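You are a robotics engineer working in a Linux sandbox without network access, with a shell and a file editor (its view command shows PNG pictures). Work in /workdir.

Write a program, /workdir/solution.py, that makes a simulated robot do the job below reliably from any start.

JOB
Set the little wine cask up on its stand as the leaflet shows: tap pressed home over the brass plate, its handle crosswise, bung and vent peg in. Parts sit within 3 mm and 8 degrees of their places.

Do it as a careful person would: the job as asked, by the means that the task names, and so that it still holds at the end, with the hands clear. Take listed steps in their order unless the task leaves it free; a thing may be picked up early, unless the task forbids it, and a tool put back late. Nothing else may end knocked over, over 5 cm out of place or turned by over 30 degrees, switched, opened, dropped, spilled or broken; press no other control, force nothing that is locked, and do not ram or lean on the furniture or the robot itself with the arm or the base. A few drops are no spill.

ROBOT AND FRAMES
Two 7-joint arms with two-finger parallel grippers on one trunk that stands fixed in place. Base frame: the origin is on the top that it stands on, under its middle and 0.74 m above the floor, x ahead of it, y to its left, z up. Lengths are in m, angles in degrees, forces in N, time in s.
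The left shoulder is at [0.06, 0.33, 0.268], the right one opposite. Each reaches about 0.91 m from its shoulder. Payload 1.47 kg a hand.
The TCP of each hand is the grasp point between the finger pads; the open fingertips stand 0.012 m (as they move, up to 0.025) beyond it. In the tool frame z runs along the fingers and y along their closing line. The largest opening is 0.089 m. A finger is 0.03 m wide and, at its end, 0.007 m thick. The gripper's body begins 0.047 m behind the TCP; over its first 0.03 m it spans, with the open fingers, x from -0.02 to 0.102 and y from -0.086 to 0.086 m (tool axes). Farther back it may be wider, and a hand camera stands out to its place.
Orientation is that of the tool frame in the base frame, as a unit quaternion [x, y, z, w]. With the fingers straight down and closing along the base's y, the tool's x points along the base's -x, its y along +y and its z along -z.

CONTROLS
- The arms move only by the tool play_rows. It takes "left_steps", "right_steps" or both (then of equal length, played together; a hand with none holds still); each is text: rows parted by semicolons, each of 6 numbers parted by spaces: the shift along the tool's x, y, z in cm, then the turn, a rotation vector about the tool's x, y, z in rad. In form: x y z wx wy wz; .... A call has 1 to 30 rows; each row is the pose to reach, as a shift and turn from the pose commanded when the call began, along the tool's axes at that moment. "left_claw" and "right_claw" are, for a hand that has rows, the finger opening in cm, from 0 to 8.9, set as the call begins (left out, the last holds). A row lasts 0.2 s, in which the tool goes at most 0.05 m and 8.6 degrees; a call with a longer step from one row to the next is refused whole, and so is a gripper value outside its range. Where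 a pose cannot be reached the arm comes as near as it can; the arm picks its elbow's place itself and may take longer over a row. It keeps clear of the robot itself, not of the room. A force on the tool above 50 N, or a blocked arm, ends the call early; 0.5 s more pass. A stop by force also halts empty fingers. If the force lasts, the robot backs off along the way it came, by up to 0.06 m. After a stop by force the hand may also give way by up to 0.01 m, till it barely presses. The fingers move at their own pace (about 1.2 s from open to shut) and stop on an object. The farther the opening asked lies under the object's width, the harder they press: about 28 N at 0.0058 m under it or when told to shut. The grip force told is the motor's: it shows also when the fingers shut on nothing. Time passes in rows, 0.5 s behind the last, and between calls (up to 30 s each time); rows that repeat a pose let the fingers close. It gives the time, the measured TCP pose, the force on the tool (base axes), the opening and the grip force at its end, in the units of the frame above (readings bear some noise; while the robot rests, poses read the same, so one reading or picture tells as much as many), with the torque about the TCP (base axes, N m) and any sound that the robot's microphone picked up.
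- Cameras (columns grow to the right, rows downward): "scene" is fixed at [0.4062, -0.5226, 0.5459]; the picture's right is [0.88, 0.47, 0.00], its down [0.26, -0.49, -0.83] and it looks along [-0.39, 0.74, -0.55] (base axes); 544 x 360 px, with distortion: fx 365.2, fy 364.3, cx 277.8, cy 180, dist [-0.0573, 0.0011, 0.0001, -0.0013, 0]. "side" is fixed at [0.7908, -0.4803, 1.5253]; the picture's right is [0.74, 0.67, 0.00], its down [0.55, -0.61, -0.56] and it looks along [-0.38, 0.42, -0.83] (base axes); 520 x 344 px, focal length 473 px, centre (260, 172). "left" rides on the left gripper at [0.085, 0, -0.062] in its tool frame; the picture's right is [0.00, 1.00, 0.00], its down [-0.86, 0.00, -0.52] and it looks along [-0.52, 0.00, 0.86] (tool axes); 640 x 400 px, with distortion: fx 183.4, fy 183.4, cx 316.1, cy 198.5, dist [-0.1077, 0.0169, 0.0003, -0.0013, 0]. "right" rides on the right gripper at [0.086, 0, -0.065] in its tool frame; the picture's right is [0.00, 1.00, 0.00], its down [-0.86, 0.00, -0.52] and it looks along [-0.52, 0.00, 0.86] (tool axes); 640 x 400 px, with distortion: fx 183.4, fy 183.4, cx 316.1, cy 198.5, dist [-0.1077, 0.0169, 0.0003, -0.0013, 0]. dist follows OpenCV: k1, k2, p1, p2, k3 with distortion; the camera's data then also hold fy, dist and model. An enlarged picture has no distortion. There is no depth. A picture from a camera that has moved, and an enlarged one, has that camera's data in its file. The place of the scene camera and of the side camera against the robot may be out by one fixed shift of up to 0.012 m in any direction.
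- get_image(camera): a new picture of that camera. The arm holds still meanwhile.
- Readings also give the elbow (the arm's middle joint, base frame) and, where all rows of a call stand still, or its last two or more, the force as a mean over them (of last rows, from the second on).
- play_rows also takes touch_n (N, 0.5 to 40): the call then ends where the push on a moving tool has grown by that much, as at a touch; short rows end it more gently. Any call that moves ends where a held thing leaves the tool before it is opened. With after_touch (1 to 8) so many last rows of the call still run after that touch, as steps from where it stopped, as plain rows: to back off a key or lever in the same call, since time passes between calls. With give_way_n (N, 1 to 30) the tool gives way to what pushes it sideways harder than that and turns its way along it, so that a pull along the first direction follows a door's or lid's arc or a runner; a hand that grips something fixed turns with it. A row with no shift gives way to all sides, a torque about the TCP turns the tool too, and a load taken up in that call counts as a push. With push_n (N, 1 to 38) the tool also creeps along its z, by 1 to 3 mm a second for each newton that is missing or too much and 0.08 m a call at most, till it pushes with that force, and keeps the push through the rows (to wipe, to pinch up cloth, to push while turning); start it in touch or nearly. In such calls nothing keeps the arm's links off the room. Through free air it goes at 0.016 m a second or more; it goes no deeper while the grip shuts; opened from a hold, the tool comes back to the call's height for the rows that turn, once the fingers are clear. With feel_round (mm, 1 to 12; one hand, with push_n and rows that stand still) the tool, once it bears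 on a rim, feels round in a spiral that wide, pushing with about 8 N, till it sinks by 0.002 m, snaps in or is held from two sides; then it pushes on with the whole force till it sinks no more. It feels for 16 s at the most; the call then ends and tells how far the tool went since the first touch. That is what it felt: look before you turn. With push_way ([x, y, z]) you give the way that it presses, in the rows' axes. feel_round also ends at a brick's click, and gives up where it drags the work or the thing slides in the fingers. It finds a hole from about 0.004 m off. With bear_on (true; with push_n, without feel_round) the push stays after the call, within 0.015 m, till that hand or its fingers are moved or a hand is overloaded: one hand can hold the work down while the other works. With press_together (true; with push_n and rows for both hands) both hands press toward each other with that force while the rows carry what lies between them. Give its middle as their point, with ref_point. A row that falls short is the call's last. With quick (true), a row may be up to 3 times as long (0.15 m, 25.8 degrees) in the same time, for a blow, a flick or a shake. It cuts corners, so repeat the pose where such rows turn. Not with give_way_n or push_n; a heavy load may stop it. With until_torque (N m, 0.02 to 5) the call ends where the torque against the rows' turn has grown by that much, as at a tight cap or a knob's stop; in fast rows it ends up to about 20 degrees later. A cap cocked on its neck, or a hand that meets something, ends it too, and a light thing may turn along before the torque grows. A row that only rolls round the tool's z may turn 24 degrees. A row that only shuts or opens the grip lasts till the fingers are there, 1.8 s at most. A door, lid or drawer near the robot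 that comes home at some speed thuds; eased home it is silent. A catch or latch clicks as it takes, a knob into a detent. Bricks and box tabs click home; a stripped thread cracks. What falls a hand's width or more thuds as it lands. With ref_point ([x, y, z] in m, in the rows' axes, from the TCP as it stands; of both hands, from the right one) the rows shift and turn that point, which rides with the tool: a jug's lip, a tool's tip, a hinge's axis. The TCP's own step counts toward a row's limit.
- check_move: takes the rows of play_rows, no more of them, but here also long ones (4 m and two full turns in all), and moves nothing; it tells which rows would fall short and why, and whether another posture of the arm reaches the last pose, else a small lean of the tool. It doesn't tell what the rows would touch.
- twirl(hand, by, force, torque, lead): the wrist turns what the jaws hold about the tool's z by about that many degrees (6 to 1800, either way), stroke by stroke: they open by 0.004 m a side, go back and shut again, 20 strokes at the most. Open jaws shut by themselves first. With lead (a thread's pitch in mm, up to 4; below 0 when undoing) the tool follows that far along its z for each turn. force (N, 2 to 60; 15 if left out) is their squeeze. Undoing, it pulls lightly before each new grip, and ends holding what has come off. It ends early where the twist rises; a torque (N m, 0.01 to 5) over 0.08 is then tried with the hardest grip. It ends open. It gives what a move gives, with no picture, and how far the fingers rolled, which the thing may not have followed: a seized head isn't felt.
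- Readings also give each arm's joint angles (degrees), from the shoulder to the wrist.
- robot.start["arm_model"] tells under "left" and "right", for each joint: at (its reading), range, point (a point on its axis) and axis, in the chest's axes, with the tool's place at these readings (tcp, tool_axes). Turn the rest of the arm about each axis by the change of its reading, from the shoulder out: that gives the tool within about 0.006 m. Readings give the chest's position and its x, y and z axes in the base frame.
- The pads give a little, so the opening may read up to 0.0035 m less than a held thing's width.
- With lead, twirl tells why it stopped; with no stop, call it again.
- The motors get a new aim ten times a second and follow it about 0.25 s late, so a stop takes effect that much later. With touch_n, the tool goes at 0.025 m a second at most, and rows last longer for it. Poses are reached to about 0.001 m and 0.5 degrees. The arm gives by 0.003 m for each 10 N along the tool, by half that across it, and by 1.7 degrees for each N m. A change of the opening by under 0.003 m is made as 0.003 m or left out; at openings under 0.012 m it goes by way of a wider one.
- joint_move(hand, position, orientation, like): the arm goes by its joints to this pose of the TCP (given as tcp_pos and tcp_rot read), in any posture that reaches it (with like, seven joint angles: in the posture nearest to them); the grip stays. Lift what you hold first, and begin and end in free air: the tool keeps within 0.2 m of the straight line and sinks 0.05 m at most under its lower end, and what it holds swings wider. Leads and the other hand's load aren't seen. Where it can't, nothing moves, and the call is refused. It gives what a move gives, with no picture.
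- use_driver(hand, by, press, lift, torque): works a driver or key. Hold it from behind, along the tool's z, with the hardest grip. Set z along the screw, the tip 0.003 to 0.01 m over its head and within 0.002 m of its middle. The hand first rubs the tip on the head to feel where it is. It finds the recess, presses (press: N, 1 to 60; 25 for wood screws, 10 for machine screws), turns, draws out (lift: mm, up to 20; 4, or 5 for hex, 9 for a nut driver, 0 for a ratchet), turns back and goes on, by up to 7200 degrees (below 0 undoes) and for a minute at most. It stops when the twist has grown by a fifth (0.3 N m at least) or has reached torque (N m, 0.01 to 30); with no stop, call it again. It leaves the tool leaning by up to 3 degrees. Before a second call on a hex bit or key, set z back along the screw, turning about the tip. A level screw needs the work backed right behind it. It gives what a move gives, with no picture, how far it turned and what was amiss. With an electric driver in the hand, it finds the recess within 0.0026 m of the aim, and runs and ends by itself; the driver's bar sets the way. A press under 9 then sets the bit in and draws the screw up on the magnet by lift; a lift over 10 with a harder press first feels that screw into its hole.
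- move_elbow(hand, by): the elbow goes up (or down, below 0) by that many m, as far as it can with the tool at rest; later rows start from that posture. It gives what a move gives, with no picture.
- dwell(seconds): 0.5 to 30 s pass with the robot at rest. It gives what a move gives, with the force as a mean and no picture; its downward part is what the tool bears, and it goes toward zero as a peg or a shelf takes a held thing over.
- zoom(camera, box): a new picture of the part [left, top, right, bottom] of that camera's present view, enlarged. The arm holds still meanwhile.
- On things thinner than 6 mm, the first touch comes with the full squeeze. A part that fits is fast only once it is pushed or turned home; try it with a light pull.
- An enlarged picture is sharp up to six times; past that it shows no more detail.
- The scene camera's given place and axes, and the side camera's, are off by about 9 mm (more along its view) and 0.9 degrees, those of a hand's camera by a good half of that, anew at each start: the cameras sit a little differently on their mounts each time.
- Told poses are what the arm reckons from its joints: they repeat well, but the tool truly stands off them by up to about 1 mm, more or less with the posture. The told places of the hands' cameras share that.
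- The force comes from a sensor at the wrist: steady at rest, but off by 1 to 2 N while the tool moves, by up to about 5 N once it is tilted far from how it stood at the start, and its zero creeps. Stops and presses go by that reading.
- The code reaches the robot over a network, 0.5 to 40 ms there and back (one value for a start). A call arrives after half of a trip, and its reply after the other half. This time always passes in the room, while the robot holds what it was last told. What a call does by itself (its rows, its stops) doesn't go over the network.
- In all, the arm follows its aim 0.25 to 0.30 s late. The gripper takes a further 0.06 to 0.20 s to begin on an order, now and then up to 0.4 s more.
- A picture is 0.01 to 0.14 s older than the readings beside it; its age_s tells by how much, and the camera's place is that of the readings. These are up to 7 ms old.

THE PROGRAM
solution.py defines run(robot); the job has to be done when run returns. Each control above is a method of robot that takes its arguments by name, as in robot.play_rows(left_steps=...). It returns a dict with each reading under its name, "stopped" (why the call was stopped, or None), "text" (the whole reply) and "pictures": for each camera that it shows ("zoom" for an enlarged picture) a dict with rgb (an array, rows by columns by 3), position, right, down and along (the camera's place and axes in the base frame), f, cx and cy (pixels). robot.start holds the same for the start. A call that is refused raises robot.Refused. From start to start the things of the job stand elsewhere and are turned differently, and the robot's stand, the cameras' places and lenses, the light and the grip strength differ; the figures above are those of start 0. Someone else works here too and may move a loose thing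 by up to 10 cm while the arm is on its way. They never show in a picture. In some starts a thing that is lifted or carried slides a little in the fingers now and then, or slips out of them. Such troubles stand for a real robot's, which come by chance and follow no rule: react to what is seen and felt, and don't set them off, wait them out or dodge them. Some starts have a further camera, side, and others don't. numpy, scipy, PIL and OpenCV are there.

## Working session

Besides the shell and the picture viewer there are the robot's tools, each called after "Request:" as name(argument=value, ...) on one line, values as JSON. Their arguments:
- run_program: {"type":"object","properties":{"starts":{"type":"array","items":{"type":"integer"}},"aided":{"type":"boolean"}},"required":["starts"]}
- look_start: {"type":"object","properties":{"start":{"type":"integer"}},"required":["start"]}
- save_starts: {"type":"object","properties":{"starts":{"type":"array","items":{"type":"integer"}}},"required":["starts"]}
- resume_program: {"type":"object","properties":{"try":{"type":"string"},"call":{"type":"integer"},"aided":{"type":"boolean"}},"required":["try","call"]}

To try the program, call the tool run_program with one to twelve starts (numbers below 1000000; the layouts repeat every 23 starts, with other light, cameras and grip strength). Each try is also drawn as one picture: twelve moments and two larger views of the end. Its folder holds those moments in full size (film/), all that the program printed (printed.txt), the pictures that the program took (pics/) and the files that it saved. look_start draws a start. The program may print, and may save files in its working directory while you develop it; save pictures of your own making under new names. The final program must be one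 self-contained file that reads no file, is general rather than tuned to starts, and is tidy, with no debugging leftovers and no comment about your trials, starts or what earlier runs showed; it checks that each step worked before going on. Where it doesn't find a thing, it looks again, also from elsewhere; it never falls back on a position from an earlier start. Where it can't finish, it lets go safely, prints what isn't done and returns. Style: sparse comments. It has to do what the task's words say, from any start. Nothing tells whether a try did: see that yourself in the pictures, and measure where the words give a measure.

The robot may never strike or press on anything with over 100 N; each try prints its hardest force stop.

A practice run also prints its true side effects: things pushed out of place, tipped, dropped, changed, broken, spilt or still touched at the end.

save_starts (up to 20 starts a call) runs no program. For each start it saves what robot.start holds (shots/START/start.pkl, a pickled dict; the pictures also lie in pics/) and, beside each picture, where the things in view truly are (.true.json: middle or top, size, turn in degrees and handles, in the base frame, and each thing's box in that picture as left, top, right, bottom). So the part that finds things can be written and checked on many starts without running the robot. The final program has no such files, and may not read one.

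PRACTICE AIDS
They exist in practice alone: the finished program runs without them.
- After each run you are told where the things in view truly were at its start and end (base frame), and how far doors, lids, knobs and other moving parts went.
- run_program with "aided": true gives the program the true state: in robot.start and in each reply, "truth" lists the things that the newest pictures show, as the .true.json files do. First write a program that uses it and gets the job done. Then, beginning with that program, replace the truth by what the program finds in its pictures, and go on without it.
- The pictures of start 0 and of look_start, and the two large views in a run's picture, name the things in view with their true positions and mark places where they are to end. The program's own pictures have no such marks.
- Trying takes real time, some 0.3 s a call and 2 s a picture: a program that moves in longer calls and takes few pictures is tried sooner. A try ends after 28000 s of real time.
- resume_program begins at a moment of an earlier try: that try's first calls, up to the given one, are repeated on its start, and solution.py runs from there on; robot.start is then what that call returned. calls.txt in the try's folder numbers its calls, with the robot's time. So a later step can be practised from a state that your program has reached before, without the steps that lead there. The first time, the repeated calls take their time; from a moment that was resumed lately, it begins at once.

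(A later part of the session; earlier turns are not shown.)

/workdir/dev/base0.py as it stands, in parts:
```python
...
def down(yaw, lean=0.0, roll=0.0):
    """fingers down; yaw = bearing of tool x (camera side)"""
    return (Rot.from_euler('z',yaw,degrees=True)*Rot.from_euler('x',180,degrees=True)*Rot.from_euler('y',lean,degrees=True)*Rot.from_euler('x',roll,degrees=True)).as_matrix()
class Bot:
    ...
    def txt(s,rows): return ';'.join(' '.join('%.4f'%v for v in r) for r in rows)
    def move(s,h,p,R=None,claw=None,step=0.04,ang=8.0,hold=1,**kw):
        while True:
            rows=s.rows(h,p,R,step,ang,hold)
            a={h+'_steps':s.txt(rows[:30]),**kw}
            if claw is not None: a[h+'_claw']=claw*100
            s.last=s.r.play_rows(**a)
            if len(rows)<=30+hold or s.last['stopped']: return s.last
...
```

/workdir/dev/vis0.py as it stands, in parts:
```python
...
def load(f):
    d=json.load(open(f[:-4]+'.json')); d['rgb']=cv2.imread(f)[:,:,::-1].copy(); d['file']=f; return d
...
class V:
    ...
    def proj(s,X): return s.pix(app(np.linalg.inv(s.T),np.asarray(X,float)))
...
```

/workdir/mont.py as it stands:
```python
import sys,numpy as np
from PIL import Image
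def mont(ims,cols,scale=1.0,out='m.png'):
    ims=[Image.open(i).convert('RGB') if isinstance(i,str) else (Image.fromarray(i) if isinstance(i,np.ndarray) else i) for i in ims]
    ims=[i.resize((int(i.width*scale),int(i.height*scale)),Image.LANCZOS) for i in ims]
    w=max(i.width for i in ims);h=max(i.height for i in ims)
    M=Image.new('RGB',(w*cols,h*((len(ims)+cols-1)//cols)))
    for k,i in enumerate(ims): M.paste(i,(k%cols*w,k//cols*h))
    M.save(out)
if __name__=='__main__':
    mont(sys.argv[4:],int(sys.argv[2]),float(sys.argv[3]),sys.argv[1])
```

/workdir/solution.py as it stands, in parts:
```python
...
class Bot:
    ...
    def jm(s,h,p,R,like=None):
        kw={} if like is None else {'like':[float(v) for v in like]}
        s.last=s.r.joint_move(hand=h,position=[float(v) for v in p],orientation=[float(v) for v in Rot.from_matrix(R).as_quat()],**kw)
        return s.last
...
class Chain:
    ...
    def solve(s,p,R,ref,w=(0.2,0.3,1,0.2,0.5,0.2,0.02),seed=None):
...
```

```bash
cd /workdir/dev; cat > g6.py <<'E'
import sys; sys.path.insert(0,'/workdir')
from vis0 import *; from mont import mont
ims=[]
for s,c in ((0,'side'),(3,'side'),(5,'side'),(6,'scene'),(4,'scene'),(2,'scene')):
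    v=V(load(f'../shots/{s}/pics/000_{c}.png')); im=v.rgb.copy()
    for z in np.arange(0,1.0,0.1):
        for col,X in (((0,255,0),[0,0,z]),((255,0,0),[0.03-0.2*z,-0.018,z])):
            u=v.proj([X])[0]; cv2.circle(im,(int(u[0]),int(u[1])),2,col,-1)
    ims.append(im)
mont(ims,3,0.9,'/workdir/m.png')
E
python3 g6.py
```

```text
(no output)
```

View /workdir/m.png

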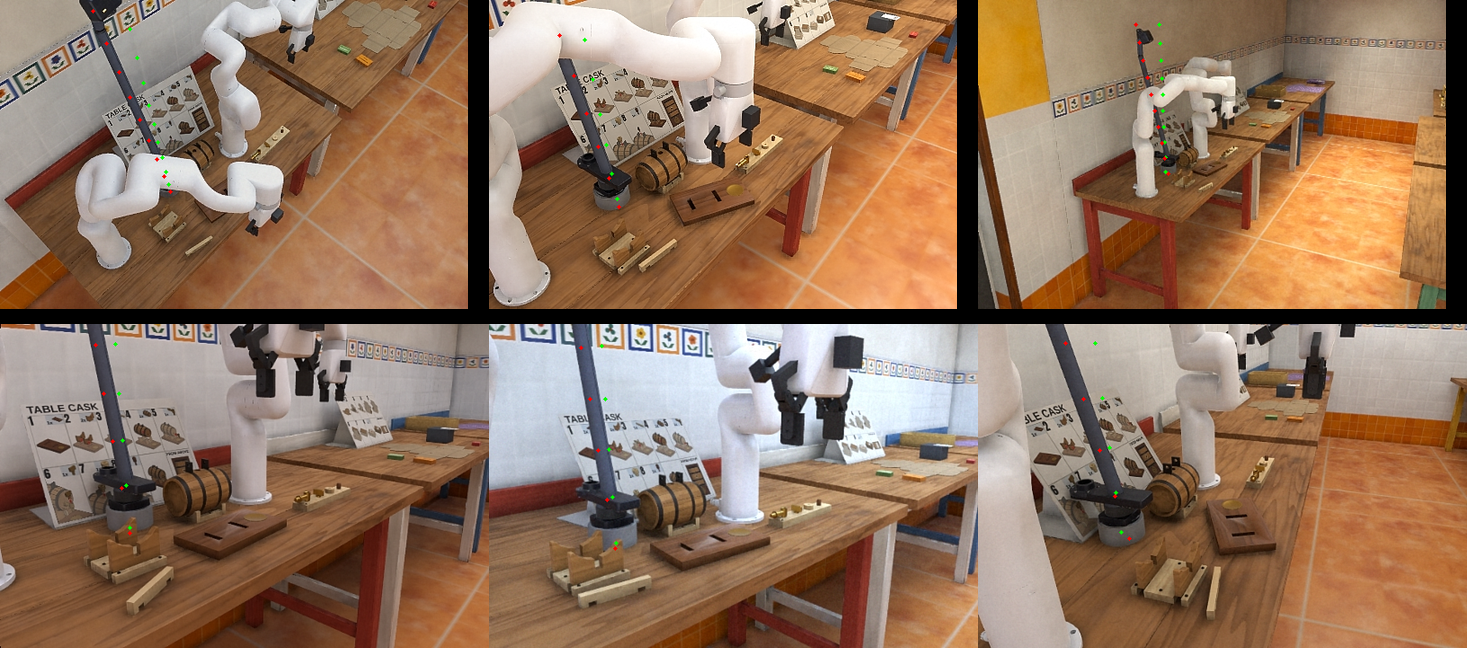

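```bash
cd /workdir
cat > dev/p1_geo.py <<'E'
"""Sets the table cask up on its stand, in the leaflet's order.

Parts are found by fitting their edges to the hand cameras' pictures. The right hand builds the stand, lays the cask
on it and steadies it; the left hand fits tap, handle, bung and vent peg. Poses are 4x4 matrices in the base frame.
"""
import cv2
import numpy as np
from scipy.optimize import least_squares
from scipy.spatial import ConvexHull
from scipy.spatial.transform import Rotation

MM = 1e-3
X, Y, Z = np.eye(3)
inv, norm = np.linalg.inv, np.linalg.norm


class Trouble(Exception):
    """A step did not work."""


def shift(x=0.0, y=0.0, z=0.0):
    T = np.eye(4)
    T[:3, 3] = x, y, z
    return T


def turn(axis, degrees):
    T = np.eye(4)
    T[:3, :3] = cv2.Rodrigues(np.asarray(axis, float) * np.radians(degrees))[0]
    return T


def twist(v):
    return shift(*v[:3]) @ turn(v[3:], 180 / np.pi)


def untwist(T):
    return np.r_[T[:3, 3], Rotation.from_matrix(T[:3, :3]).as_rotvec()]


def flat(x, y, z, yaw):
    return shift(x, y, z) @ turn(Z, yaw)


def hanging(point, yaw, lean=0.0):
    """Tool pose with the fingers down, the camera toward the bearing yaw and the wrist leaning that way too."""
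    return flat(*point, yaw) @ turn(X, 180) @ turn(Y, -lean)


def bearing(T):
    return np.degrees(np.arctan2(T[1, 0], T[0, 0]))


def tilt(T):
    return np.degrees(np.arccos(np.clip(T[2, 2], -1, 1)))


def wrap(degrees, period=360):
    return (degrees + period / 2) % period - period / 2


def apply(T, points):
    return np.asarray(points) @ T[:3, :3].T + T[:3, 3]


def unit(v):
    return v / np.maximum(norm(v, axis=-1, keepdims=True), 1e-12)


def apart(A, B):
    """Distance and angle between two poses."""
    v = untwist(inv(A) @ B)
    return norm(v[:3]), np.degrees(norm(v[3:]))


def spread(x=0, y=0, z=0, roll=0, pitch=0, yaw=0):
    """Uncertainty of a pose along its own axes, given in mm and degrees."""
    return np.r_[np.array([x, y, z]) * MM, np.radians([roll, pitch, yaw])]


def across(axis):
    u = unit(np.cross(axis, Y if abs(axis[1]) < 0.9 else X))
    return u, np.cross(axis, u)


class Shape:
    """Edges, round surfaces and convex solids of a part; built in mm, kept in m."""

    def __init__(self, name, step):
        self.name, self.step = name, step
        self.points, self.ways = np.zeros((0, 3)), np.zeros((0, 3))
        self.corners, self.solids, self.cones = np.zeros((0, 3)), [], []

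    def _add(self, points, ways):
        self.points = np.vstack([self.points, points * MM])
        self.ways = np.vstack([self.ways, ways])

    def _stations(self, length, least=1):
        n = max(least, round(length / self.step))
        return (np.arange(n)[:, None] + 0.5) / n

    def line(self, a, b):
        a, b = np.array(a, float), np.array(b, float)
        t = self._stations(norm(b - a), 2)
        self._add(a + (0.04 + 0.92 * t) * (b - a), np.tile(unit(b - a), (len(t), 1)))

    def outline(self, points):
        for a, b in zip(points, points[1:] + points[:1]):
            self.line(a, b)

    def rect(self, x, y, z):
        self.outline([(x[0], y[0], z), (x[1], y[0], z), (x[1], y[1], z), (x[0], y[1], z)])

    def ring(self, centre, axis, radius):
        u, w = across(axis)
        a = 2 * np.pi * self._stations(2 * np.pi * radius, 10)
        self._add(np.array(centre) + radius * (np.cos(a) * u + np.sin(a) * w), np.cos(a) * w - np.sin(a) * u)

    def solid(self, points):
        points = np.array(points, float) * MM
        self.corners = np.vstack([self.corners, points])
        self.solids.append(np.unique(ConvexHull(points).equations.round(7), axis=0))

    def block(self, x, y, z):
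        self.solid([(a, b, c) for a in x for b in y for c in z])

    def box(self, x, y, z, foot=True):
        self.block(x, y, z)
        for c in z if foot else z[1:]:
            self.rect(x, y, c)
        for a in x:
            for b in y:
                self.line((a, b, z[0]), (a, b, z[1]))

    def plate(self, profile, half, pieces):
        """A profile in x and z, drawn out along y; pieces are its convex parts."""
        for y in (-half, half):
            self.outline([(x, y, z) for x, z in profile])
        for x, z in profile:
            self.line((x, -half, z), (x, half, z))
        for piece in pieces:
            self.solid([(x, y, z) for x, z in piece for y in (-half, half)])

    def turned(self, origin, axis, profile, rings=None):
        """A convex body of revolution from (station, radius) pairs."""
        origin = np.array(origin, float)
        u, w = across(axis)
        for k in range(len(profile)) if rings is None else rings:
            self.ring(origin + profile[k][0] * axis, axis, profile[k][1])
        for (t0, r0), (t1, r1) in zip(profile, profile[1:]):
            s = self._stations(t1 - t0)
            self.cones.append(((origin + (t0 + s * (t1 - t0)) * axis) * MM, (r0 + s * (r1 - r0)) * MM,
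                               (r1 - r0) / (t1 - t0), axis))
        self.solid([origin + t * axis + r * (np.cos(a) * u + np.sin(a) * w)
                    for t, r in profile for a in np.arange(16) * np.pi / 8])

    def edges(self, eye):
        """Edge points and their directions, with the outlines of round surfaces as seen from eye."""
        points, ways = [self.points], [self.ways]
        for centres, radii, slope, axis in self.cones:
            d = eye - centres
            height = d @ axis[:, None]
            out = d - height * axis
            cos = (radii + slope * height) / np.maximum(norm(out, axis=1, keepdims=True), 1e-9)
            ok = abs(cos[:, 0]) < 0.98
            cos, out = cos[ok], unit(out[ok])
            for side in (-1, 1):
                radial = cos * out + side * np.sqrt(1 - cos ** 2) * np.cross(axis, out)
                points.append(centres[ok] + radii[ok] * radial)
                ways.append(unit(axis + slope * radial))
        return np.vstack(points), np.vstack(ways)

    def hides(self, eye, points, margin):
        """Which points lie behind the solids, grown by margin."""
        hidden = np.zeros(len(points), bool)
        rays = points - eye
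        for planes in self.solids:
            start = planes[:, :3] @ eye + planes[:, 3] - margin
            rate = rays @ planes[:, :3].T
            t = -start / np.where(abs(rate) < 1e-12, 1e-12, rate)
            enter = np.where(rate <= -1e-12, t, 0).max(1)
            leave = np.where(rate > -1e-12, t, 1).min(1)
            hidden |= np.maximum(enter, 0) < np.minimum(leave, 1)
        return hidden
E
cat > dev/p2_shapes.py <<'E'


SLOTS = (-65, 15)
CASK_RADIUS, LUG_TOP = 52.0, 75.0


def make_base():
    s = Shape("base", 5)
    s.block((-110, 110), (-60, 60), (0, 20))
    s.rect((-110, 110), (-60, 60), 20)
    s.ring((75, 0, 20.5), Z, 25.8)
    s.step = 2.5
    for x in SLOTS:
        s.rect((x - 6.35, x + 6.35), (-25.4, 25.4), 20)
    return s


def make_saddle():
    s = Shape("saddle", 2.5)
    horn = [(6.8, 49), (19.5, 52), (31, 58.7), (40.3, 68), (46, 68)]
    half = [(6.8, 29)] + horn + [(46, 15), (25, 15), (25, 0)]
    pieces = [[(-25, 0), (25, 0), (25, 29), (-25, 29)]]
    for side in (-1, 1):
        pieces += [[(side * a[0], 15), (side * a[0], a[1]), (side * b[0], b[1]), (side * (b[0] + 1e-3), 15)]
                   for a, b in zip(horn, horn[1:])]
        pieces.append([(side * 6.8, 15), (side * 6.8, 49), (side * 46, 58), (side * 46, 15)])
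    s.plate(half + [(-x, z) for x, z in half[::-1]], 6, pieces)
    return s


def make_rail():
    s = Shape("rail", 3)
    half = [(58, 20), (58, 0), (46.7, 0), (46.7, 7.3), (33.3, 7.3), (33.3, 0)]
    s.plate(half + [(-x, z) for x, z in half[::-1]], 6, [[(-58, 7.3), (58, 7.3), (58, 20), (-58, 20)]])
    for x in ((-58, -46.7), (-33.3, 33.3), (46.7, 58)):
        s.block(x, (-6, 6), (0, 20))
    return s


def make_rack():
    s = Shape("rack", 4)
    for y in ((-54.5, -42.5), (-27.5, 27.5), (42.5, 54.5)):
        s.block((-49.7, 49.7), y, (0, 15))
        s.rect((-49.7, 49.7), y, 15)
        for x in (-40, 40):
            s.ring((x, sum(y) / 2, 17), Z, 3.1)
    return s


def make_cask(g=(52, 44, 20.5, 29, 58, 69, 75, 27, 22.5, 11, 8.3, 0.3)):
    s = Shape("cask", 5)
    def radius(t):
        return g[0] - (g[0] - g[1]) * (t / 70) ** 2
    s.turned((0, 0, 0), X, [(t, radius(t)) for t in np.linspace(-70, 70, 9)], rings=[])
    for t in g[2:6]:
        for side in (-1, 1):
            s.ring((side * t, 0, 0), X, radius(t) + g[11])
    s.step = 2
    for x in ((-g[7], -g[8]), (g[8], g[7])):
        s.box(x, (-g[9], g[9]), (51.5, g[6]), foot=False)
    s.ring((0, 0, g[0] - 0.3), Z, g[10])
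    return s


def make_tray():
    s = Shape("tray", 5)
    s.block((-110, 110), (-22, 22), (0, 18))
    s.rect((-110, 110), (-22, 22), 18)
    return s


def make_tap(g=(9, 11.5, -11.5, 7, 9, 31, 35, 5.2, 49, 6.3, 4.7)):
    s = Shape("tap", 1.5)
    s.turned((0, 0, 0), Z, [(g[2], g[0]), (g[1], g[0])])
    s.ring((0, 0, g[1]), Z, g[9])
    s.ring((0, 0, g[1] - 1.6), Z, g[10])
    s.turned((0, 0, 0), -X, [(7, g[3]), (g[5], g[3])], rings=[1])
    s.turned((0, 0, 0), -X, [(g[5], g[4]), (g[6], g[4])])
    s.turned((0, 0, 0), -X, [(g[6], g[7]), (g[8] - 2, g[7]), (g[8], g[7] - 1.3)], rings=[0, 2])
    return s


def make_handle(g=(4, 15, 6, 20, 7)):
    s = Shape("handle", 1.5)
    s.box((-g[0], g[0]), (-g[1], g[1]), (g[2], g[3]))
    s.turned((0, 0, 0), Z, [(0, g[4]), (g[2], g[4])])
    return s


def make_bung(g=(12.5, 12, 4.2, 2.8)):
    s = Shape("bung", 1.5)
    s.turned((0, 0, 0), Z, [(0, g[0]), (g[1], g[0])])
    s.ring((0, 0, g[1]), Z, g[2])
    return s


def make_peg(g=(6.2, 6.5, 14, 4.5, 17)):
    s = Shape("vent peg", 1.2)
    s.turned((0, 0, 0), Z, [(0, g[0]), (g[2], g[1]), (g[4], g[3])], rings=[0, 2])
    return s


def fingertip(opening):
    """How far the fingertips stand beyond the TCP; the linkage swings them forward as they close."""
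    return np.sqrt(0.055 ** 2 - (opening / 2 - 0.0089) ** 2) - 0.030


def make_gripper(opening):
    s = Shape("gripper", 5)
    w, tip = opening / 2 / MM, fingertip(opening) / MM
    for side in (-1, 1):
        s.solid([(x, side * y, z) for x in (-15.5, 15.5)
                 for y, z in ((w, tip), (w + 8, tip), (w, tip - 42), (w + 16, tip - 42))])
        s.solid([(x, side * y, z) for x in (-19, 19)
                 for y, z in ((w + 4, tip - 40), (w + 26, tip - 36), (w + 45, tip - 62), (10, -70), (60, -70))])
    s.block((-40, 39), (-60, 60), (-200, -46))
    return s


BASE, SADDLE, RAIL, RACK, CASK, TRAY = make_base(), make_saddle(), make_rail(), make_rack(), make_cask(), make_tray()
TAP, HANDLE, BUNG, PEG = make_tap(), make_handle(), make_bung(), make_peg()
E
cat > dev/p3_vision.py <<'E'


BINS = 8
CAMERA_SPREAD = spread(5, 5, 10, 0.5, 0.5, 0.5)


def edge_maps(image):
    """For each edge direction, a map from 0 to 1 of how clearly a sharp edge runs through each pixel."""
    gx = cv2.Sobel(image, cv2.CV_32F, 1, 0, ksize=1)
    gy = cv2.Sobel(image, cv2.CV_32F, 0, 1, ksize=1)
    maps = []
    for a in np.arange(BINS) * np.pi / BINS:
        c, s = np.cos(a), np.sin(a)
        along, beside = np.zeros((2, 9, 9), np.float32)
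        for t in range(-3, 4):
            along[round(4 + t * c), round(4 - t * s)] += 1 / 7
        for t in (-4, 4):
            beside[round(4 + t * s), round(4 + t * c)] = 0.4
        g = cv2.filter2D(cv2.addWeighted(gx, c, gy, s, 0), -1, along)
        g = np.sqrt(cv2.transform(g * g, np.ones((1, 3), np.float32)))
        maps.append(np.maximum(0, g - cv2.filter2D(g, -1, beside)))
    maps = np.array(maps)
    maps *= maps >= 0.75 * maps.max(0)
    return maps / (maps + 5.0)


def edge_bin(normals):
    return np.round(np.arctan2(normals[:, 1], normals[:, 0]) * BINS / np.pi).astype(int) % BINS


class View:
    """A picture with its camera; mount is the correction of the camera's told pose."""

    def __init__(self, picture, mount, tool=None, opening=0.0):
        self.image = cv2.GaussianBlur(np.asarray(picture["rgb"], np.float32), (0, 0), 0.8)
        self.size = np.array(self.image.shape[1::-1])
        self.focal = np.array([picture["f"], picture.get("fy", picture["f"])])
        self.centre = np.array([picture["cx"], picture["cy"]]) - 0.5
        self.dist = np.array(picture.get("dist", np.zeros(5)), float)
        self.told = shift(*picture["position"])
        self.told[:3, :3] = Rotation.from_matrix(np.array([picture[k] for k in ("right", "down", "along")]).T).as_matrix()
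        self.mount, self.tool = mount, tool
        self.hand = [] if tool is None else [(make_gripper(opening), tool)]
        self._maps = None

    @property
    def pose(self):
        return self.told @ self.mount

    @property
    def maps(self):
        if self._maps is None:
            self._maps = edge_maps(self.image)
        return self._maps

    def pixels(self, C):
        """Pixels of points given in the camera's frame; far off the picture where it can't see them."""
        xy = C[..., :2] / np.maximum(C[..., 2:], 1e-3)
        x, y = xy[..., 0], xy[..., 1]
        r = np.minimum(x * x + y * y, 7.0)
        k1, k2, p1, p2 = self.dist[:4]
        bent = xy * (1 + k1 * r + k2 * r * r)[..., None]
        bent += np.stack([2 * p1 * x * y + p2 * (r + 2 * x * x), p1 * (r + 2 * y * y) + 2 * p2 * x * y], -1)
        return np.where(C[..., 2:] > 0.01, np.clip(bent * self.focal + self.centre, -9999, 9999), -9999)

    def project(self, points):
        return self.pixels(apply(inv(self.pose), points))

    def inside(self, uv):
        return ((uv > 5) & (uv < self.size - 6)).all(-1)

    def sample(self, uv):
        uv = uv.astype(np.float32)
        return cv2.remap(self.image, uv[..., 0], uv[..., 1], cv2.INTER_LINEAR, borderMode=cv2.BORDER_REPLICATE)

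    def sees(self, points, others=()):
        ok = self.inside(self.project(points))
        for shape, T in list(others) + self.hand:
            back = inv(T)
            ok[ok] = ~shape.hides(apply(back, self.pose[:3, 3]), apply(back, points[ok]), 0.3 * MM)
        return ok

    def trace(self, shape, T, others=()):
        """The visible edge points of a part: pixels, edge normals, and pixel motion for twists of part and camera."""
        eye = apply(inv(T), self.pose[:3, 3])
        P, D = shape.edges(eye)
        ok = self.sees(apply(T, P), others)
        ok[ok] = ~shape.hides(eye, P[ok], -0.15 * MM)
        ok &= norm(np.cross(unit(P - eye), D), axis=1) > 0.2
        M = inv(self.pose) @ T
        P, D, R = P[ok], D[ok], M[:3, :3]
        C = apply(M, P)
        uv = self.pixels(C)
        rate = np.stack([(self.pixels(C + 1e-6 * e) - uv) / 1e-6 for e in (X, Y, Z)], -1)
        tangent = unit(np.einsum("nij,nj->ni", rate, D @ R.T))
        part = np.concatenate([rate @ R, np.cross(P[:, None], rate @ R)], 2)
        camera = -np.concatenate([rate, np.cross(C[:, None], rate)], 2)
        return uv, tangent[:, ::-1] * (-1, 1), part, camera

    def nearest_edges(self, uv, normals, reach):
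        """Offset along each normal to the likeliest edge within about reach pixels, and its strength from 0 to 1."""
        steps = np.arange(-reach - 5, reach + 5.1, 0.5)
        lines = uv[:, None] + steps[:, None] * normals[:, None]
        tangents = (normals[:, ::-1] * (-1, 1))[:, None]
        profile = np.mean([self.sample(lines + t * tangents) for t in (-3, -1.5, 0, 1.5, 3)], 0)
        slope = norm(profile[:, 4:] - profile[:, :-4], axis=2)
        sharp = np.maximum(0, slope[:, 7:-7] - 0.8 * np.minimum(slope[:, :-14], slope[:, 14:]))
        slope, steps = slope[:, 6:-6], steps[9:-9]
        peak = (slope[:, 1:-1] >= slope[:, :-2]) & (slope[:, 1:-1] >= slope[:, 2:])
        strength = peak * sharp / (sharp + 5.0)
        i, k = np.arange(len(uv)), (strength * np.exp(-0.5 * (steps / reach) ** 2)).argmax(1)
        a, b, c = slope[i, k], slope[i, k + 1], slope[i, k + 2]
        return steps[k] + 0.25 * np.clip((a - c) / np.minimum(a - 2 * b + c, -1e-6), -1, 1), strength[i, k]


def scan(views, shape, T, sigma, others):
    """The best match on a grid over the pose's three least certain freedoms."""
    traces = [(view, *view.trace(shape, T, others)[:3]) for view in views]
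    traces = [t for t in traces if len(t[1])]
    if not traces:
        return T
    motion = np.sqrt(np.mean(np.concatenate([t[3] for t in traces]) ** 2, (0, 1)) * 2) * sigma
    free = [k for k in np.argsort(-motion)[:3] if motion[k] > 0.8]
    if not free:
        return T
    step = max(1.5, (np.prod(5 * motion[free]) / 12000) ** (1 / len(free)))
    axes = [np.arange(-n, n + 1) * step / m for m in motion[free] for n in [int(2.5 * m / step + 0.5)]]
    grid = np.stack(np.meshgrid(*axes), -1).reshape(-1, len(free))
    score, count = np.zeros(len(grid)), 0
    for view, uv, normals, rate in traces:
        some = slice(None, None, 1 + len(uv) // 350)
        width = 2 * int(step / 2 + 0.3) + 1
        maps = np.array([cv2.blur(cv2.dilate(m, np.ones((width, width))), (3, 3)) for m in view.maps])
        moved = uv[some] + np.tensordot(grid * sigma[free], rate[some][:, :, free], (1, 2))
        at = np.clip(moved + 0.5, 0, view.size - 1).astype(np.int32)
        score += maps[edge_bin(normals[some]), at[..., 1], at[..., 0]].sum(1)
        count += at.shape[1]
    v = np.zeros(6)
    v[free] = grid[np.argmax(score / count - 0.004 * (grid ** 2).sum(1))] * sigma[free]
    return T @ twist(v)


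def refine(views, shape, T, prior, sigma, others, reaches, calibrate=False):
    """Robust least squares on edge offsets; with calibrate, the views' shared camera mount is fitted as well."""
    scale = np.r_[sigma, CAMERA_SPREAD * calibrate]
    mount = views[0].mount
    for reach in reaches:
        rows = []
        for view in views:
            uv, normals, part, camera = view.trace(shape, T, others)
            if len(uv):
                rate = np.einsum("ni,nij->nj", normals, np.concatenate([part, camera], 2))
                rows.append(np.column_stack([*view.nearest_edges(uv, normals, reach), rate * scale]))
        if not rows:
            break
        rows = np.vstack(rows)
        offset, strength, J = rows[:, 0], rows[:, 1], rows[:, 2:]
        sofar = np.divide(np.r_[untwist(inv(prior) @ T), untwist(mount)], scale, out=np.zeros(12), where=scale > 0)
        v = np.zeros(12)
        for width in (1.0, 0.6, 0.4, 0.4):
            w = 0.5 * strength ** 2 / (1 + ((offset - J @ v) / (width * reach)) ** 2) ** 2
            v = np.linalg.solve(J.T @ (J * w[:, None]) + np.eye(12), J.T @ (w * offset) - sofar)
        T = T @ twist((v * scale)[:6])
        mount[:] = mount @ twist((v * scale)[6:])
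    return T


def match(views, shape, T, others=()):
    """From 0 to 1: how well the part's visible edges lie on edges in the pictures."""
    hits = [np.zeros(0)]
    for view in views:
        uv, normals = view.trace(shape, T, others)[:2]
        if len(uv):
            offset, strength = view.nearest_edges(uv, normals, 2)
            hits.append(np.minimum(1, strength / 0.6) * np.exp(-0.5 * (offset / 1.2) ** 2))
    hits = np.concatenate(hits)
    return hits.sum() / max(len(hits), 30)


def fit(views, shape, T, sigma, others=()):
    """Pose of a part near T, and its match."""
    found = refine(views, shape, scan(views, shape, T, sigma, others), T, sigma, others, (5, 4, 3, 2, 2))
    return found, match(views, shape, found, others)


def candidates(view, shape, rest, centre, radius, period, count=4):
    """Likely poses of a part that stands on the bench as rest tells, from plan views at its edges' heights."""
    cell = 1.25 * MM
    P, D = shape.edges(apply(inv(rest), Z))
    ok = ~shape.hides(apply(inv(rest), Z), P, -0.15 * MM)
    P, D = apply(rest, P[ok]), D[ok] @ rest[:3, :3].T
    ok = abs(D[:, 2]) < 0.6
    some = slice(None, None, 1 + ok.sum() // 160)
    P, D = P[ok][some], D[ok][some]
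    heights, level = np.unique(np.round((P[:, 2] - P[:, 2].max()) / 0.006) * 0.006 + P[:, 2].max(), return_inverse=True)
    margin, half = int(norm(P[:, :2], axis=1).max() / cell) + 2, int(radius / cell)
    ticks = np.arange(-half - margin, half + margin + 1) * cell
    xy = np.stack(np.meshgrid(centre[0] + ticks, centre[1] + ticks), -1)
    maps = []
    for z in heights:
        uv = view.project(np.dstack([xy, np.full(xy.shape[:2], z)]))
        found = edge_maps(view.sample(uv)) * view.inside(uv)
        near = np.array([cv2.blur(cv2.dilate(m, np.ones((3, 3))), (3, 3)) for m in found])
        maps.append(near - 0.7 * np.array([cv2.blur(m, (15, 15)) for m in near]))
    best = np.full((half + 1, half + 1), -9.0)
    yaws = np.zeros_like(best)
    for yaw in np.arange(0, period, min(15, 250 / margin)):
        R = turn(Z, yaw)[:2, :2]
        score = np.zeros_like(best, np.float32)
        cells = np.round(P[:, :2] @ R.T / cell).astype(int) + margin
        for (i, j), k, b in zip(cells, level, edge_bin((D[:, :2] @ R.T)[:, ::-1] * (-1, 1))):
            score += maps[k][b, j:j + 2 * half + 1:2, i:i + 2 * half + 1:2]
        yaws[score > best] = yaw
        best = np.maximum(best, score)
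    poses = []
    for _ in range(count):
        j, i = np.unravel_index(best.argmax(), best.shape)
        poses.append(flat(centre[0] + (2 * i - half) * cell, centre[1] + (2 * j - half) * cell, 0, yaws[j, i]) @ rest)
        best[max(0, j - 4):j + 5, max(0, i - 4):i + 5] = -9
    return poses
E
cat > dev/lib.py <<'E'
import sys,json,glob,os,time
sys.path.insert(0,'/workdir')
from mont import mont
for _f in ('p1_geo','p2_shapes','p3_vision'): exec(compile(open(f'/workdir/dev/{_f}.py').read(),_f,'exec'))
np.set_printoptions(precision=4,suppress=True,linewidth=150)
def load(f):
    d=json.load(open(f[:-4]+'.json')); d['rgb']=cv2.imread(f)[:,:,::-1].copy(); return d
CAM={'left':(0.085,-0.062),'right':(0.086,-0.065)}
def vw(f,mount,opening=None,hand='right'):
    v=View(load(f),mount); v.rgb=load(f)['rgb']
    if opening is not None:
        C=shift(CAM[hand][0],0,CAM[hand][1]); C[:3,:3]=np.array([[0,1,0],[-.857,0,-.515],[-.515,0,.857]]).T
        v.tool=v.told@inv(C); v.hand=[(make_gripper(opening),v.tool)]
    return v
def draw(v,items,others=(),sc=1):
    im=cv2.resize(v.rgb,None,fx=sc,fy=sc,interpolation=cv2.INTER_CUBIC)
    for s,T in items:
        uv,n=v.trace(s,T,others)[:2]
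        if not len(uv): continue
        o,st=v.nearest_edges(uv,n,2)
        for u,a,b in zip(uv,o,st):
            cv2.circle(im,tuple(int(round(((c+0.5)*sc-0.5)*16)) for c in u),16,(0,255,0) if abs(a)<1.2 and b>.3 else (255,0,255),-1,cv2.LINE_AA,4)
    return im
def fmt(T): return '(%.1f %.1f %.1f | yaw %.2f tilt %.2f)'%(*(T[:3,3]*1000),bearing(T),tilt(T))
def fitdims(make,g0,views,T,sigma,others=(),gs=1.0,reaches=(8,6,4,3,2,2,2)):
    g=np.array(g0,float); g0=g.copy(); T0=T
    for reach in reaches:
        s=make(g); rows=[]
        alts=[make(g+np.eye(len(g))[k]*1e-3) for k in range(len(g))]
        for v in views:
            eye=apply(inv(T),v.pose[:3,3]); P,D=s.edges(eye)
            uv,n,part,cam=v.trace(s,T,others)
            if not len(uv): continue
            alluv=v.project(apply(T,P)); idx=[np.argmin(norm(alluv-u,axis=1)) for u in uv]
            Jg=[]
            for a in alts:
                Q=a.edges(eye)[0]
                Jg.append(((v.project(apply(T,Q[idx]))-uv)*n).sum(1)/1e-3*gs if len(Q)==len(P) else np.zeros(len(uv)))
            rows.append(np.column_stack([*v.nearest_edges(uv,n,reach),np.einsum('ni,nij->nj',n,part)*sigma,np.array(Jg).T]))
        rows=np.vstack(rows); o,st,J=rows[:,0],rows[:,1],rows[:,2:]; x=np.zeros(J.shape[1])
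        so=np.r_[np.divide(untwist(inv(T0)@T),sigma,out=np.zeros(6),where=sigma>0),(g-g0)/gs]
        for wd in (1,.6,.4,.4):
            w=st**2/(1+((o-J@x)/(wd*reach))**2)**2
            x=np.linalg.solve(J.T@(J*w[:,None])+np.eye(len(x)),J.T@(w*o)-so)
        T=T@twist(x[:6]*sigma); g=g+x[6:]*gs
    return g,T
E
cat > dev/t1.py <<'E'
from lib import *
m6=twist(np.load('he006.npy')[:6]); d='/workdir/runs/006_start6/pics/'
vs=[vw(d+f+'_zoom.png',m6,.0888) for f in ('058','059','065','066')]
g,T=fitdims(make_cask,make_cask.__defaults__[0],vs,flat(.06,.15,.058,90),spread(2,2,.3,2,1,1)); print('cask',g.round(2),fmt(T),match(vs,make_cask(g),T))
ims=[draw(v,[(make_cask(g),T)]) for v in (vs[0],vs[2])]
mL=twist(np.load('he007left.npy')[:6]); d='/workdir/runs/007_start0/pics/'
for mk,fs,T,sg in ((make_tap,('030','042','051'),flat(.175,.365,.0305,90)@turn(Y,2),spread(1,1,.5,1,1,1)),(make_handle,('043','051','056'),flat(.175,.42,.018,90),spread(1,1,.1,1,1,1)),(make_bung,('046','052','055','056','060'),flat(.175,.475,.018,90),spread(1,1,.1,.1,.1,0)),(make_peg,('047','055','059'),flat(.175,.525,.018,90),spread(1,1,.1,1,1,0))):
    vs=[vw(d+f+'_zoom.png',mL) for f in fs]
    g,T=fitdims(mk,np.array(mk.__defaults__[0])+0.013,vs,T,sg); print(mk,g.round(2),fmt(T),match(vs,mk(g),T))
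    ims+=[draw(v,[(mk(g),T)]) for v in vs[:2]][:2 if len(ims)<7 else 1]
mont(ims[:9],3,0.85,'/workdir/m.png')
E
cd dev; time python3 t1.py
```

```text
cask [51.95 44.29 20.07 29.18 58.04 69.24 75.16 26.89 21.99 10.61  8.37 -0.13] (59.3 150.4 58.2 | yaw 90.05 tilt 0.25) 0.9169237208255828
<function make_tap at 0x7f1c29edde40> [  8.83  12.38 -11.64   7.01   9.09  31.87  35.93   5.62  48.75   6.14   4.71] (175.7 365.4 30.3 | yaw 91.03 tilt 3.48) 0.6839917879669529
<function make_handle at 0x7f1c29eddee0> [ 3.63 14.84  4.72 20.18  7.01] (175.4 420.5 18.0 | yaw 89.57 tilt 1.99) 0.6919490438714485
<function make_bung at 0x7f1c29eddf80> [13.05 12.13  4.12  2.81] (175.4 475.1 18.2 | yaw 90.00 tilt 0.04) 0.7401921635085117
<function make_peg at 0x7f1c29ede020> [ 5.86  6.53 14.05  4.49 17.23] (175.6 525.3 18.1 | yaw 90.00 tilt 0.11) 0.9017388930388137
real	0m4.933s
user	0m4.731s
sys	0m0.199s
```

View /workdir/m.png

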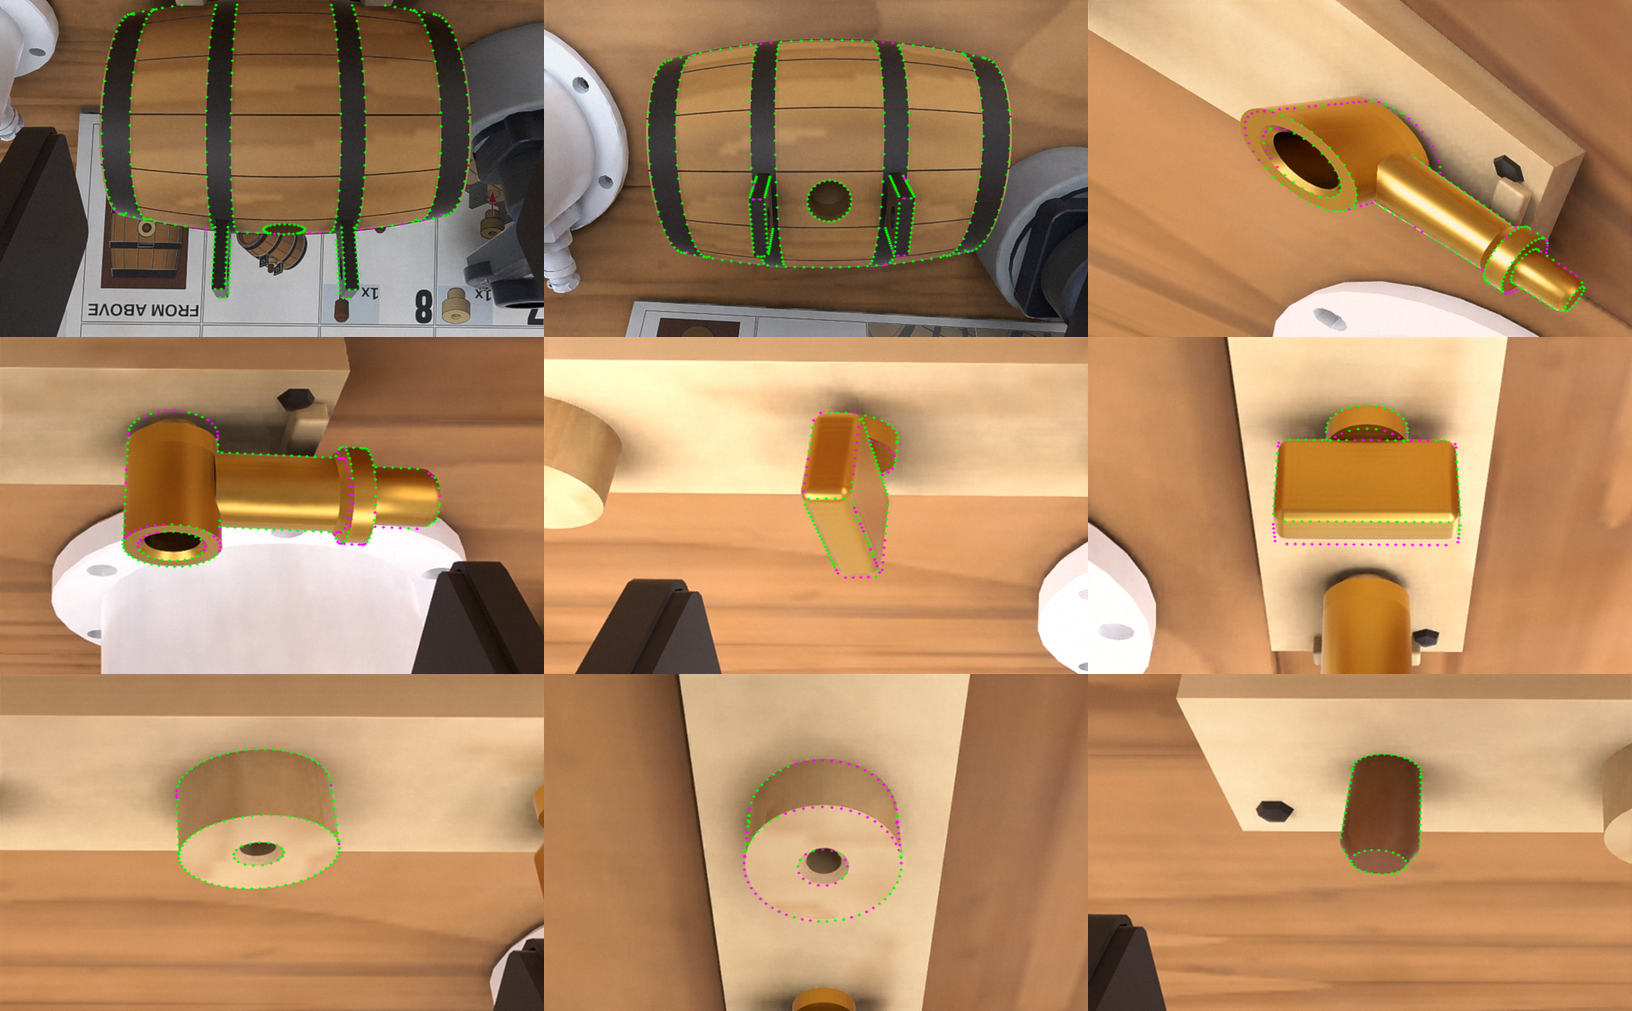

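```bash
cd /workdir; cat > dev/e1.py <<'E'
def run(robot):
    b=Bot(robot)
    b.move('right',[0.29,0.0,0.06],down(0),claw=0.0,hold=3)
    def cam(): return np.array(b.last['right_tcp_pos'])*1000
    p0=cam(); tot=np.zeros(3)
    def step(d,n=1,hold=1,**kw):
        nonlocal tot
        d=np.array(d,float); R=down(0)
        rows=[np.r_[R.T@d/10*k/n,0,0,0] for k in list(range(1,n+1))+[n]*hold]
        t=b.last['time']; b.last=robot.play_rows(right_steps=b.txt(rows),**kw); tot=tot+d
        print(d,n,hold,kw,'err',(cam()-p0-tot).round(1),b.last['right_tcp_rot'],b.last['right_ft_force'],round(b.last['time']-t,1),b.last['stopped'])
    for k in range(3): step([0,0,0])
    for k in range(5): step([.3,0,0])
    for k in range(4): step([0,-.5,0])
    for k in range(3): step([0,0,-2])
    for k in range(4): step([0,0,10*(-1)**k],2)
    for k in range(3): step([0,0,0],1,4)
    step([0,0,-50],20,0,touch_n=3); print(b.last['text'][-700:])
    p0=cam(); tot=np.zeros(3)
    step([0,0,0]); step([0,0,-1]); step([0,0,-1]); step([0,0,-2]); step([0,0,10])
    step([0,0,-12],24,0,touch_n=2); print(b.last['text'][-300:])
    step([0,0,0],1,5,push_n=8); print(b.last['text'][-300:])
    p0=cam(); tot=np.zeros(3)
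    step([0,0,0]);step([0,0,10])
    step([0,0,0],1,10,push_n=8,feel_round=2); print(b.last['text'][-400:])
    step([0,0,30])
E
cat dev/base0.py dev/plan0.py dev/e1.py > solution.py
```

```text
(no output)
```

Request:
run_program(starts=[4])

```text
start 4: the program ran to its end; ended at 60 s after 35 calls; force stops 0; side effects: none; picture: runs/009_start4/film.png
truly, at the start (base frame, m): cask stand base middle [0.174, 0.126, 0.01], turned 83.0 degrees; cask saddle middle [0.16, -0.12, 0.034], turned 90.0 degrees; cask saddle middle [0.09, -0.12, 0.034], turned 90.0 degrees; notched rail middle [0.221, -0.121, 0.01], turned 82.0 degrees; little wine cask middle [0.01, 0.15, 0.07], turned 180.0 degrees; tap handle middle [0.175, 0.42, 0.02], turned -180.0 degrees; wooden bung middle [0.175, 0.475, 0.018], turned 90.0 degrees; vent peg middle [0.175, 0.525, 0.019], turned 90.0 degrees; brass tap middle [0.175, 0.345, 0.022], turned -180.0 degrees
truly, at the end (base frame, m): cask stand base middle [0.174, 0.126, 0.01], turned 83.0 degrees; cask saddle middle [0.16, -0.12, 0.034], turned 90.0 degrees; cask saddle middle [0.09, -0.12, 0.034], turned 90.0 degrees; notched rail middle [0.221, -0.121, 0.01], turned 82.0 degrees; little wine cask middle [0.01, 0.15, 0.07], turned 180.0 degrees; tap handle middle [0.175, 0.42, 0.02], turned -180.0 degrees; wooden bung middle [0.175, 0.475, 0.018], turned 90.0 degrees; vent peg middle [0.175, 0.525, 0.019], turned 90.0 degrees; brass tap middle [0.175, 0.345, 0.022], turned -180.0 degrees
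e: [0.3, -0.2, 0.1]
right_wrist_torque: [0.03, 0.03, 0.0]
right_opening: 0.0
right_grip_force: 22.8
right_joint angles: [-20.9, 98.6, 106.4, 120.6, -89.1, 108.7, -175.2]
right_elbow: [0.351, -0.3871, 0.239]
right joints allow a turn about the tool's z of: [350.0, 0.0]
chest position: [-0.0001, 0.0, 0.2681]
chest axes: [[1.0, 0.0, 0.0], [0.0, 1.0, 0.0], [0.0, 0.0, 1.0]]
[0. 0. 0.] 1 1 {} err [-0.1  0.1  0. ] [0.731, -0.683, 0.001, 0.001] [0.3, -0.3, 0.4] 1.2 None
[ 0.  0. -1.] 1 1 {} err [0.1 0.1 0.3] [0.731, -0.683, 0.001, 0.002] [-0.3, 0.1, 0.1] 0.9 None
[ 0.  0. -1.] 1 1 {} err [ 0.  -0.1 -0.2] [0.73, -0.683, 0.002, 0.002] [-0.1, -0.1, 0.2] 1.0 None
[ 0.  0. -2.] 1 1 {} err [-0.2  0.   0.4] [0.731, -0.683, 0.002, 0.002] [0.3, -0.2, 0.4] 1.0 None
[ 0.  0. 10.] 1 1 {} err [0.1 0.1 0.3] [0.731, -0.683, 0.002, 0.002] [0.0, -0.2, 0.3] 1.0 None
[  0.   0. -12.] 24 0 {'touch_n': 2} err [ 0.  -0.4  0.8] [0.731, -0.683, 0.002, 0.002] [-0.2, -0.4, 0.2] 5.4 None
g: 0.0
right_grip_force: 23.2
right_joint angles: [-21.1, 99.1, 105.9, 120.8, -89.8, 108.5, -175.4]
right_elbow: [0.35, -0.3881, 0.236]
right joints allow a turn about the tool's z of: [350.0, 0.0]
chest position: [-0.0001, 0.0, 0.2681]
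chest axes: [[1.0, 0.0, 0.0], [0.0, 1.0, 0.0], [0.0, 0.0, 1.0]]
[0. 0. 0.] 1 5 {'push_n': 8} err [  0.8  -1.3 -14.1] [0.728, -0.686, 0.001, 0.002] [-0.3, -0.1, 0.2] 1.5 None
ut of reach, approached as far as the arm can: row 5 (row 5: joint 7 at its end (1 is at the shoulder); short by 0.0 m and 0.0 degrees)
right joints allow a turn about the tool's z of: [350.0, 0.0]
chest position: [-0.0001, 0.0, 0.2681]
chest axes: [[1.0, 0.0, 0.0], [0.0, 1.0, 0.0], [0.0, 0.0, 1.0]]
[0. 0. 0.] 1 1 {} err [0.  0.1 0.1] [0.728, -0.686, 0.001, 0.002] [-0.2, 0.0, 0.2] 1.2 None
[ 0.  0. 10.] 1 1 {} err [-0.9  0.8  1.1] [0.731, -0.683, 0.001, 0.002] [-0.3, 0.0, 0.4] 0.9 None
[0. 0. 0.] 1 10 {'push_n': 8, 'feel_round': 2} err [ -0.8   0.  -14.5] [0.728, -0.686, 0.001, 0.002] [0.2, 0.4, 0.1] 12.6 None
121.7, -90.9, 105.7, -175.2]
right_elbow: [0.3492, -0.3941, 0.2342]
right hand out of reach, approached as far as the arm can: row 5, 6, 7, 8, 9, 10, 11 (row 5: joint 7 at its end (1 is at the shoulder); short by 0.0 m and 0.0 degrees)
right joints allow a turn about the tool's z of: [350.0, 0.0]
chest position: [-0.0001, 0.0, 0.2681]
chest axes: [[1.0, 0.0, 0.0], [0.0, 1.0, 0.0], [0.0, 0.0, 1.0]]
[ 0.  0. 30.] 1 1 {} err [ -1.2   1.1 -13.3] [0.731, -0.683, 0.002, -0.002] [0.2, -0.4, 0.1] 1.0 None
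```

```bash
cd /workdir; grep -v -E "^(left_|right_|chest|time)" runs/009_start4/printed.txt | head -32| cut -c1-260
```

```text
[0. 0. 0.] 1 1 {} err [-0.4  0.2 -0.2] [0.733, -0.68, 0.001, 0.0] [0.0, -0.2, -0.2] 1.0 None
[0. 0. 0.] 1 1 {} err [-0.4  0.2 -0.2] [0.733, -0.68, 0.001, 0.0] [0.1, -0.1, 0.0] 0.9 None
[0. 0. 0.] 1 1 {} err [-0.4  0.2 -0.2] [0.733, -0.68, 0.001, 0.0] [0.0, -0.1, 0.1] 1.0 None
[0.3 0.  0. ] 1 1 {} err [-0.7  0.2 -0.2] [0.733, -0.68, 0.001, 0.0] [0.0, -0.2, 0.1] 1.0 None
[0.3 0.  0. ] 1 1 {} err [-1.1 -1.4 -0.3] [0.733, -0.68, 0.001, 0.0] [0.2, -0.1, -0.2] 1.0 None
[0.3 0.  0. ] 1 1 {} err [-1.3 -1.3 -0.3] [0.733, -0.68, 0.001, 0.0] [0.2, -0.1, -0.2] 1.0 None
[0.3 0.  0. ] 1 1 {} err [-1.6 -1.3 -0.3] [0.733, -0.68, 0.001, 0.0] [0.0, -0.2, -0.2] 0.9 None
[0.3 0.  0. ] 1 1 {} err [-2.  -1.2 -0.4] [0.734, -0.679, 0.001, 0.001] [0.1, 0.4, -0.1] 1.0 None
[ 0.  -0.5  0. ] 1 1 {} err [-1.9 -0.8 -0.3] [0.733, -0.68, 0.001, 0.0] [0.1, 0.1, -0.1] 1.0 None
[ 0.  -0.5  0. ] 1 1 {} err [-2.4 -1.  -0.5] [0.733, -0.68, 0.001, 0.0] [0.3, 0.5, -0.3] 1.0 None
[ 0.  -0.5  0. ] 1 1 {} err [-3.4  0.5 -0.7] [0.733, -0.68, 0.001, 0.0] [0.2, 0.3, 0.0] 1.0 None
[ 0.  -0.5  0. ] 1 1 {} err [-3.7  0.1 -0.4] [0.733, -0.68, 0.001, 0.0] [-0.1, 0.2, 0.1] 0.9 None
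[ 0.  0. -2.] 1 1 {} err [-3.9  0.1 -0.5] [0.733, -0.68, 0.001, 0.0] [-0.1, -0.1, -0.2] 1.0 None
[ 0.  0. -2.] 1 1 {} err [-3.9 -0.  -0.7] [0.733, -0.68, 0.001, 0.0] [0.2, 0.3, 0.1] 1.0 None
[ 0.  0. -2.] 1 1 {} err [-3.9  0.1 -0.8] [0.733, -0.68, 0.001, 0.0] [0.4, -0.2, 0.1] 1.0 None
[ 0.  0. 10.] 2 1 {} err [-3.8  0.1 -0.9] [0.734, -0.68, 0.0, 0.001] [0.2, -0.2, 0.2] 1.1 None
[  0.   0. -10.] 2 1 {} err [-3.3  0.3 -0.5] [0.733, -0.68, 0.001, 0.001] [-0.4, 0.3, 0.0] 1.2 None
[ 0.  0. 10.] 2 1 {} err [-4.1  0.4 -0.2] [0.734, -0.679, 0.001, 0.001] [0.1, 0.0, 0.4] 1.2 None
[  0.   0. -10.] 2 1 {} err [-3.7  0.4 -0.6] [0.733, -0.68, 0.001, 0.001] [0.1, 0.0, 0.3] 1.2 None
[0. 0. 0.] 1 4 {} err [-3.7  0.4 -0.5] [0.733, -0.68, 0.001, 0.001] [0.2, 0.3, 0.1] 1.6 None
[0. 0. 0.] 1 4 {} err [-3.7  0.4 -0.5] [0.733, -0.68, 0.001, 0.001] [0.0, 0.0, 0.2] 1.5 None
[0. 0. 0.] 1 4 {} err [-3.7  0.5 -0.5] [0.733, -0.68, 0.001, 0.001] [0.1, 0.1, 0.2] 1.6 None
[  0.   0. -50.] 20 0 {'touch_n': 3} err [-5.2  0.4 -0.5] [0.73, -0.683, 0.002, 0.002] [0.3, -0.2, 0.1] 4.7 None
 1.0, 0.0, -0.001]
right joints allow a turn about the tool's z of: [350.0, 0.0]
[0. 0. 0.] 1 1 {} err [-0.1  0.1  0. ] [0.731, -0.683, 0.001, 0.001] [0.3, -0.3, 0.4] 1.2 None
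[ 0.  0. -1.] 1 1 {} err [0.1 0.1 0.3] [0.731, -0.683, 0.001, 0.002] [-0.3, 0.1, 0.1] 0.9 None
[ 0.  0. -1.] 1 1 {} err [ 0.  -0.1 -0.2] [0.73, -0.683, 0.002, 0.002] [-0.1, -0.1, 0.2] 1.0 None
[ 0.  0. -2.] 1 1 {} err [-0.2  0.   0.4] [0.731, -0.683, 0.002, 0.002] [0.3, -0.2, 0.4] 1.0 None
[ 0.  0. 10.] 1 1 {} err [0.1 0.1 0.3] [0.731, -0.683, 0.002, 0.002] [0.0, -0.2, 0.3] 1.0 None
[  0.   0. -12.] 24 0 {'touch_n': 2} err [ 0.  -0.4  0.8] [0.731, -0.683, 0.002, 0.002] [-0.2, -0.4, 0.2] 5.4 None
g: 0.0
```

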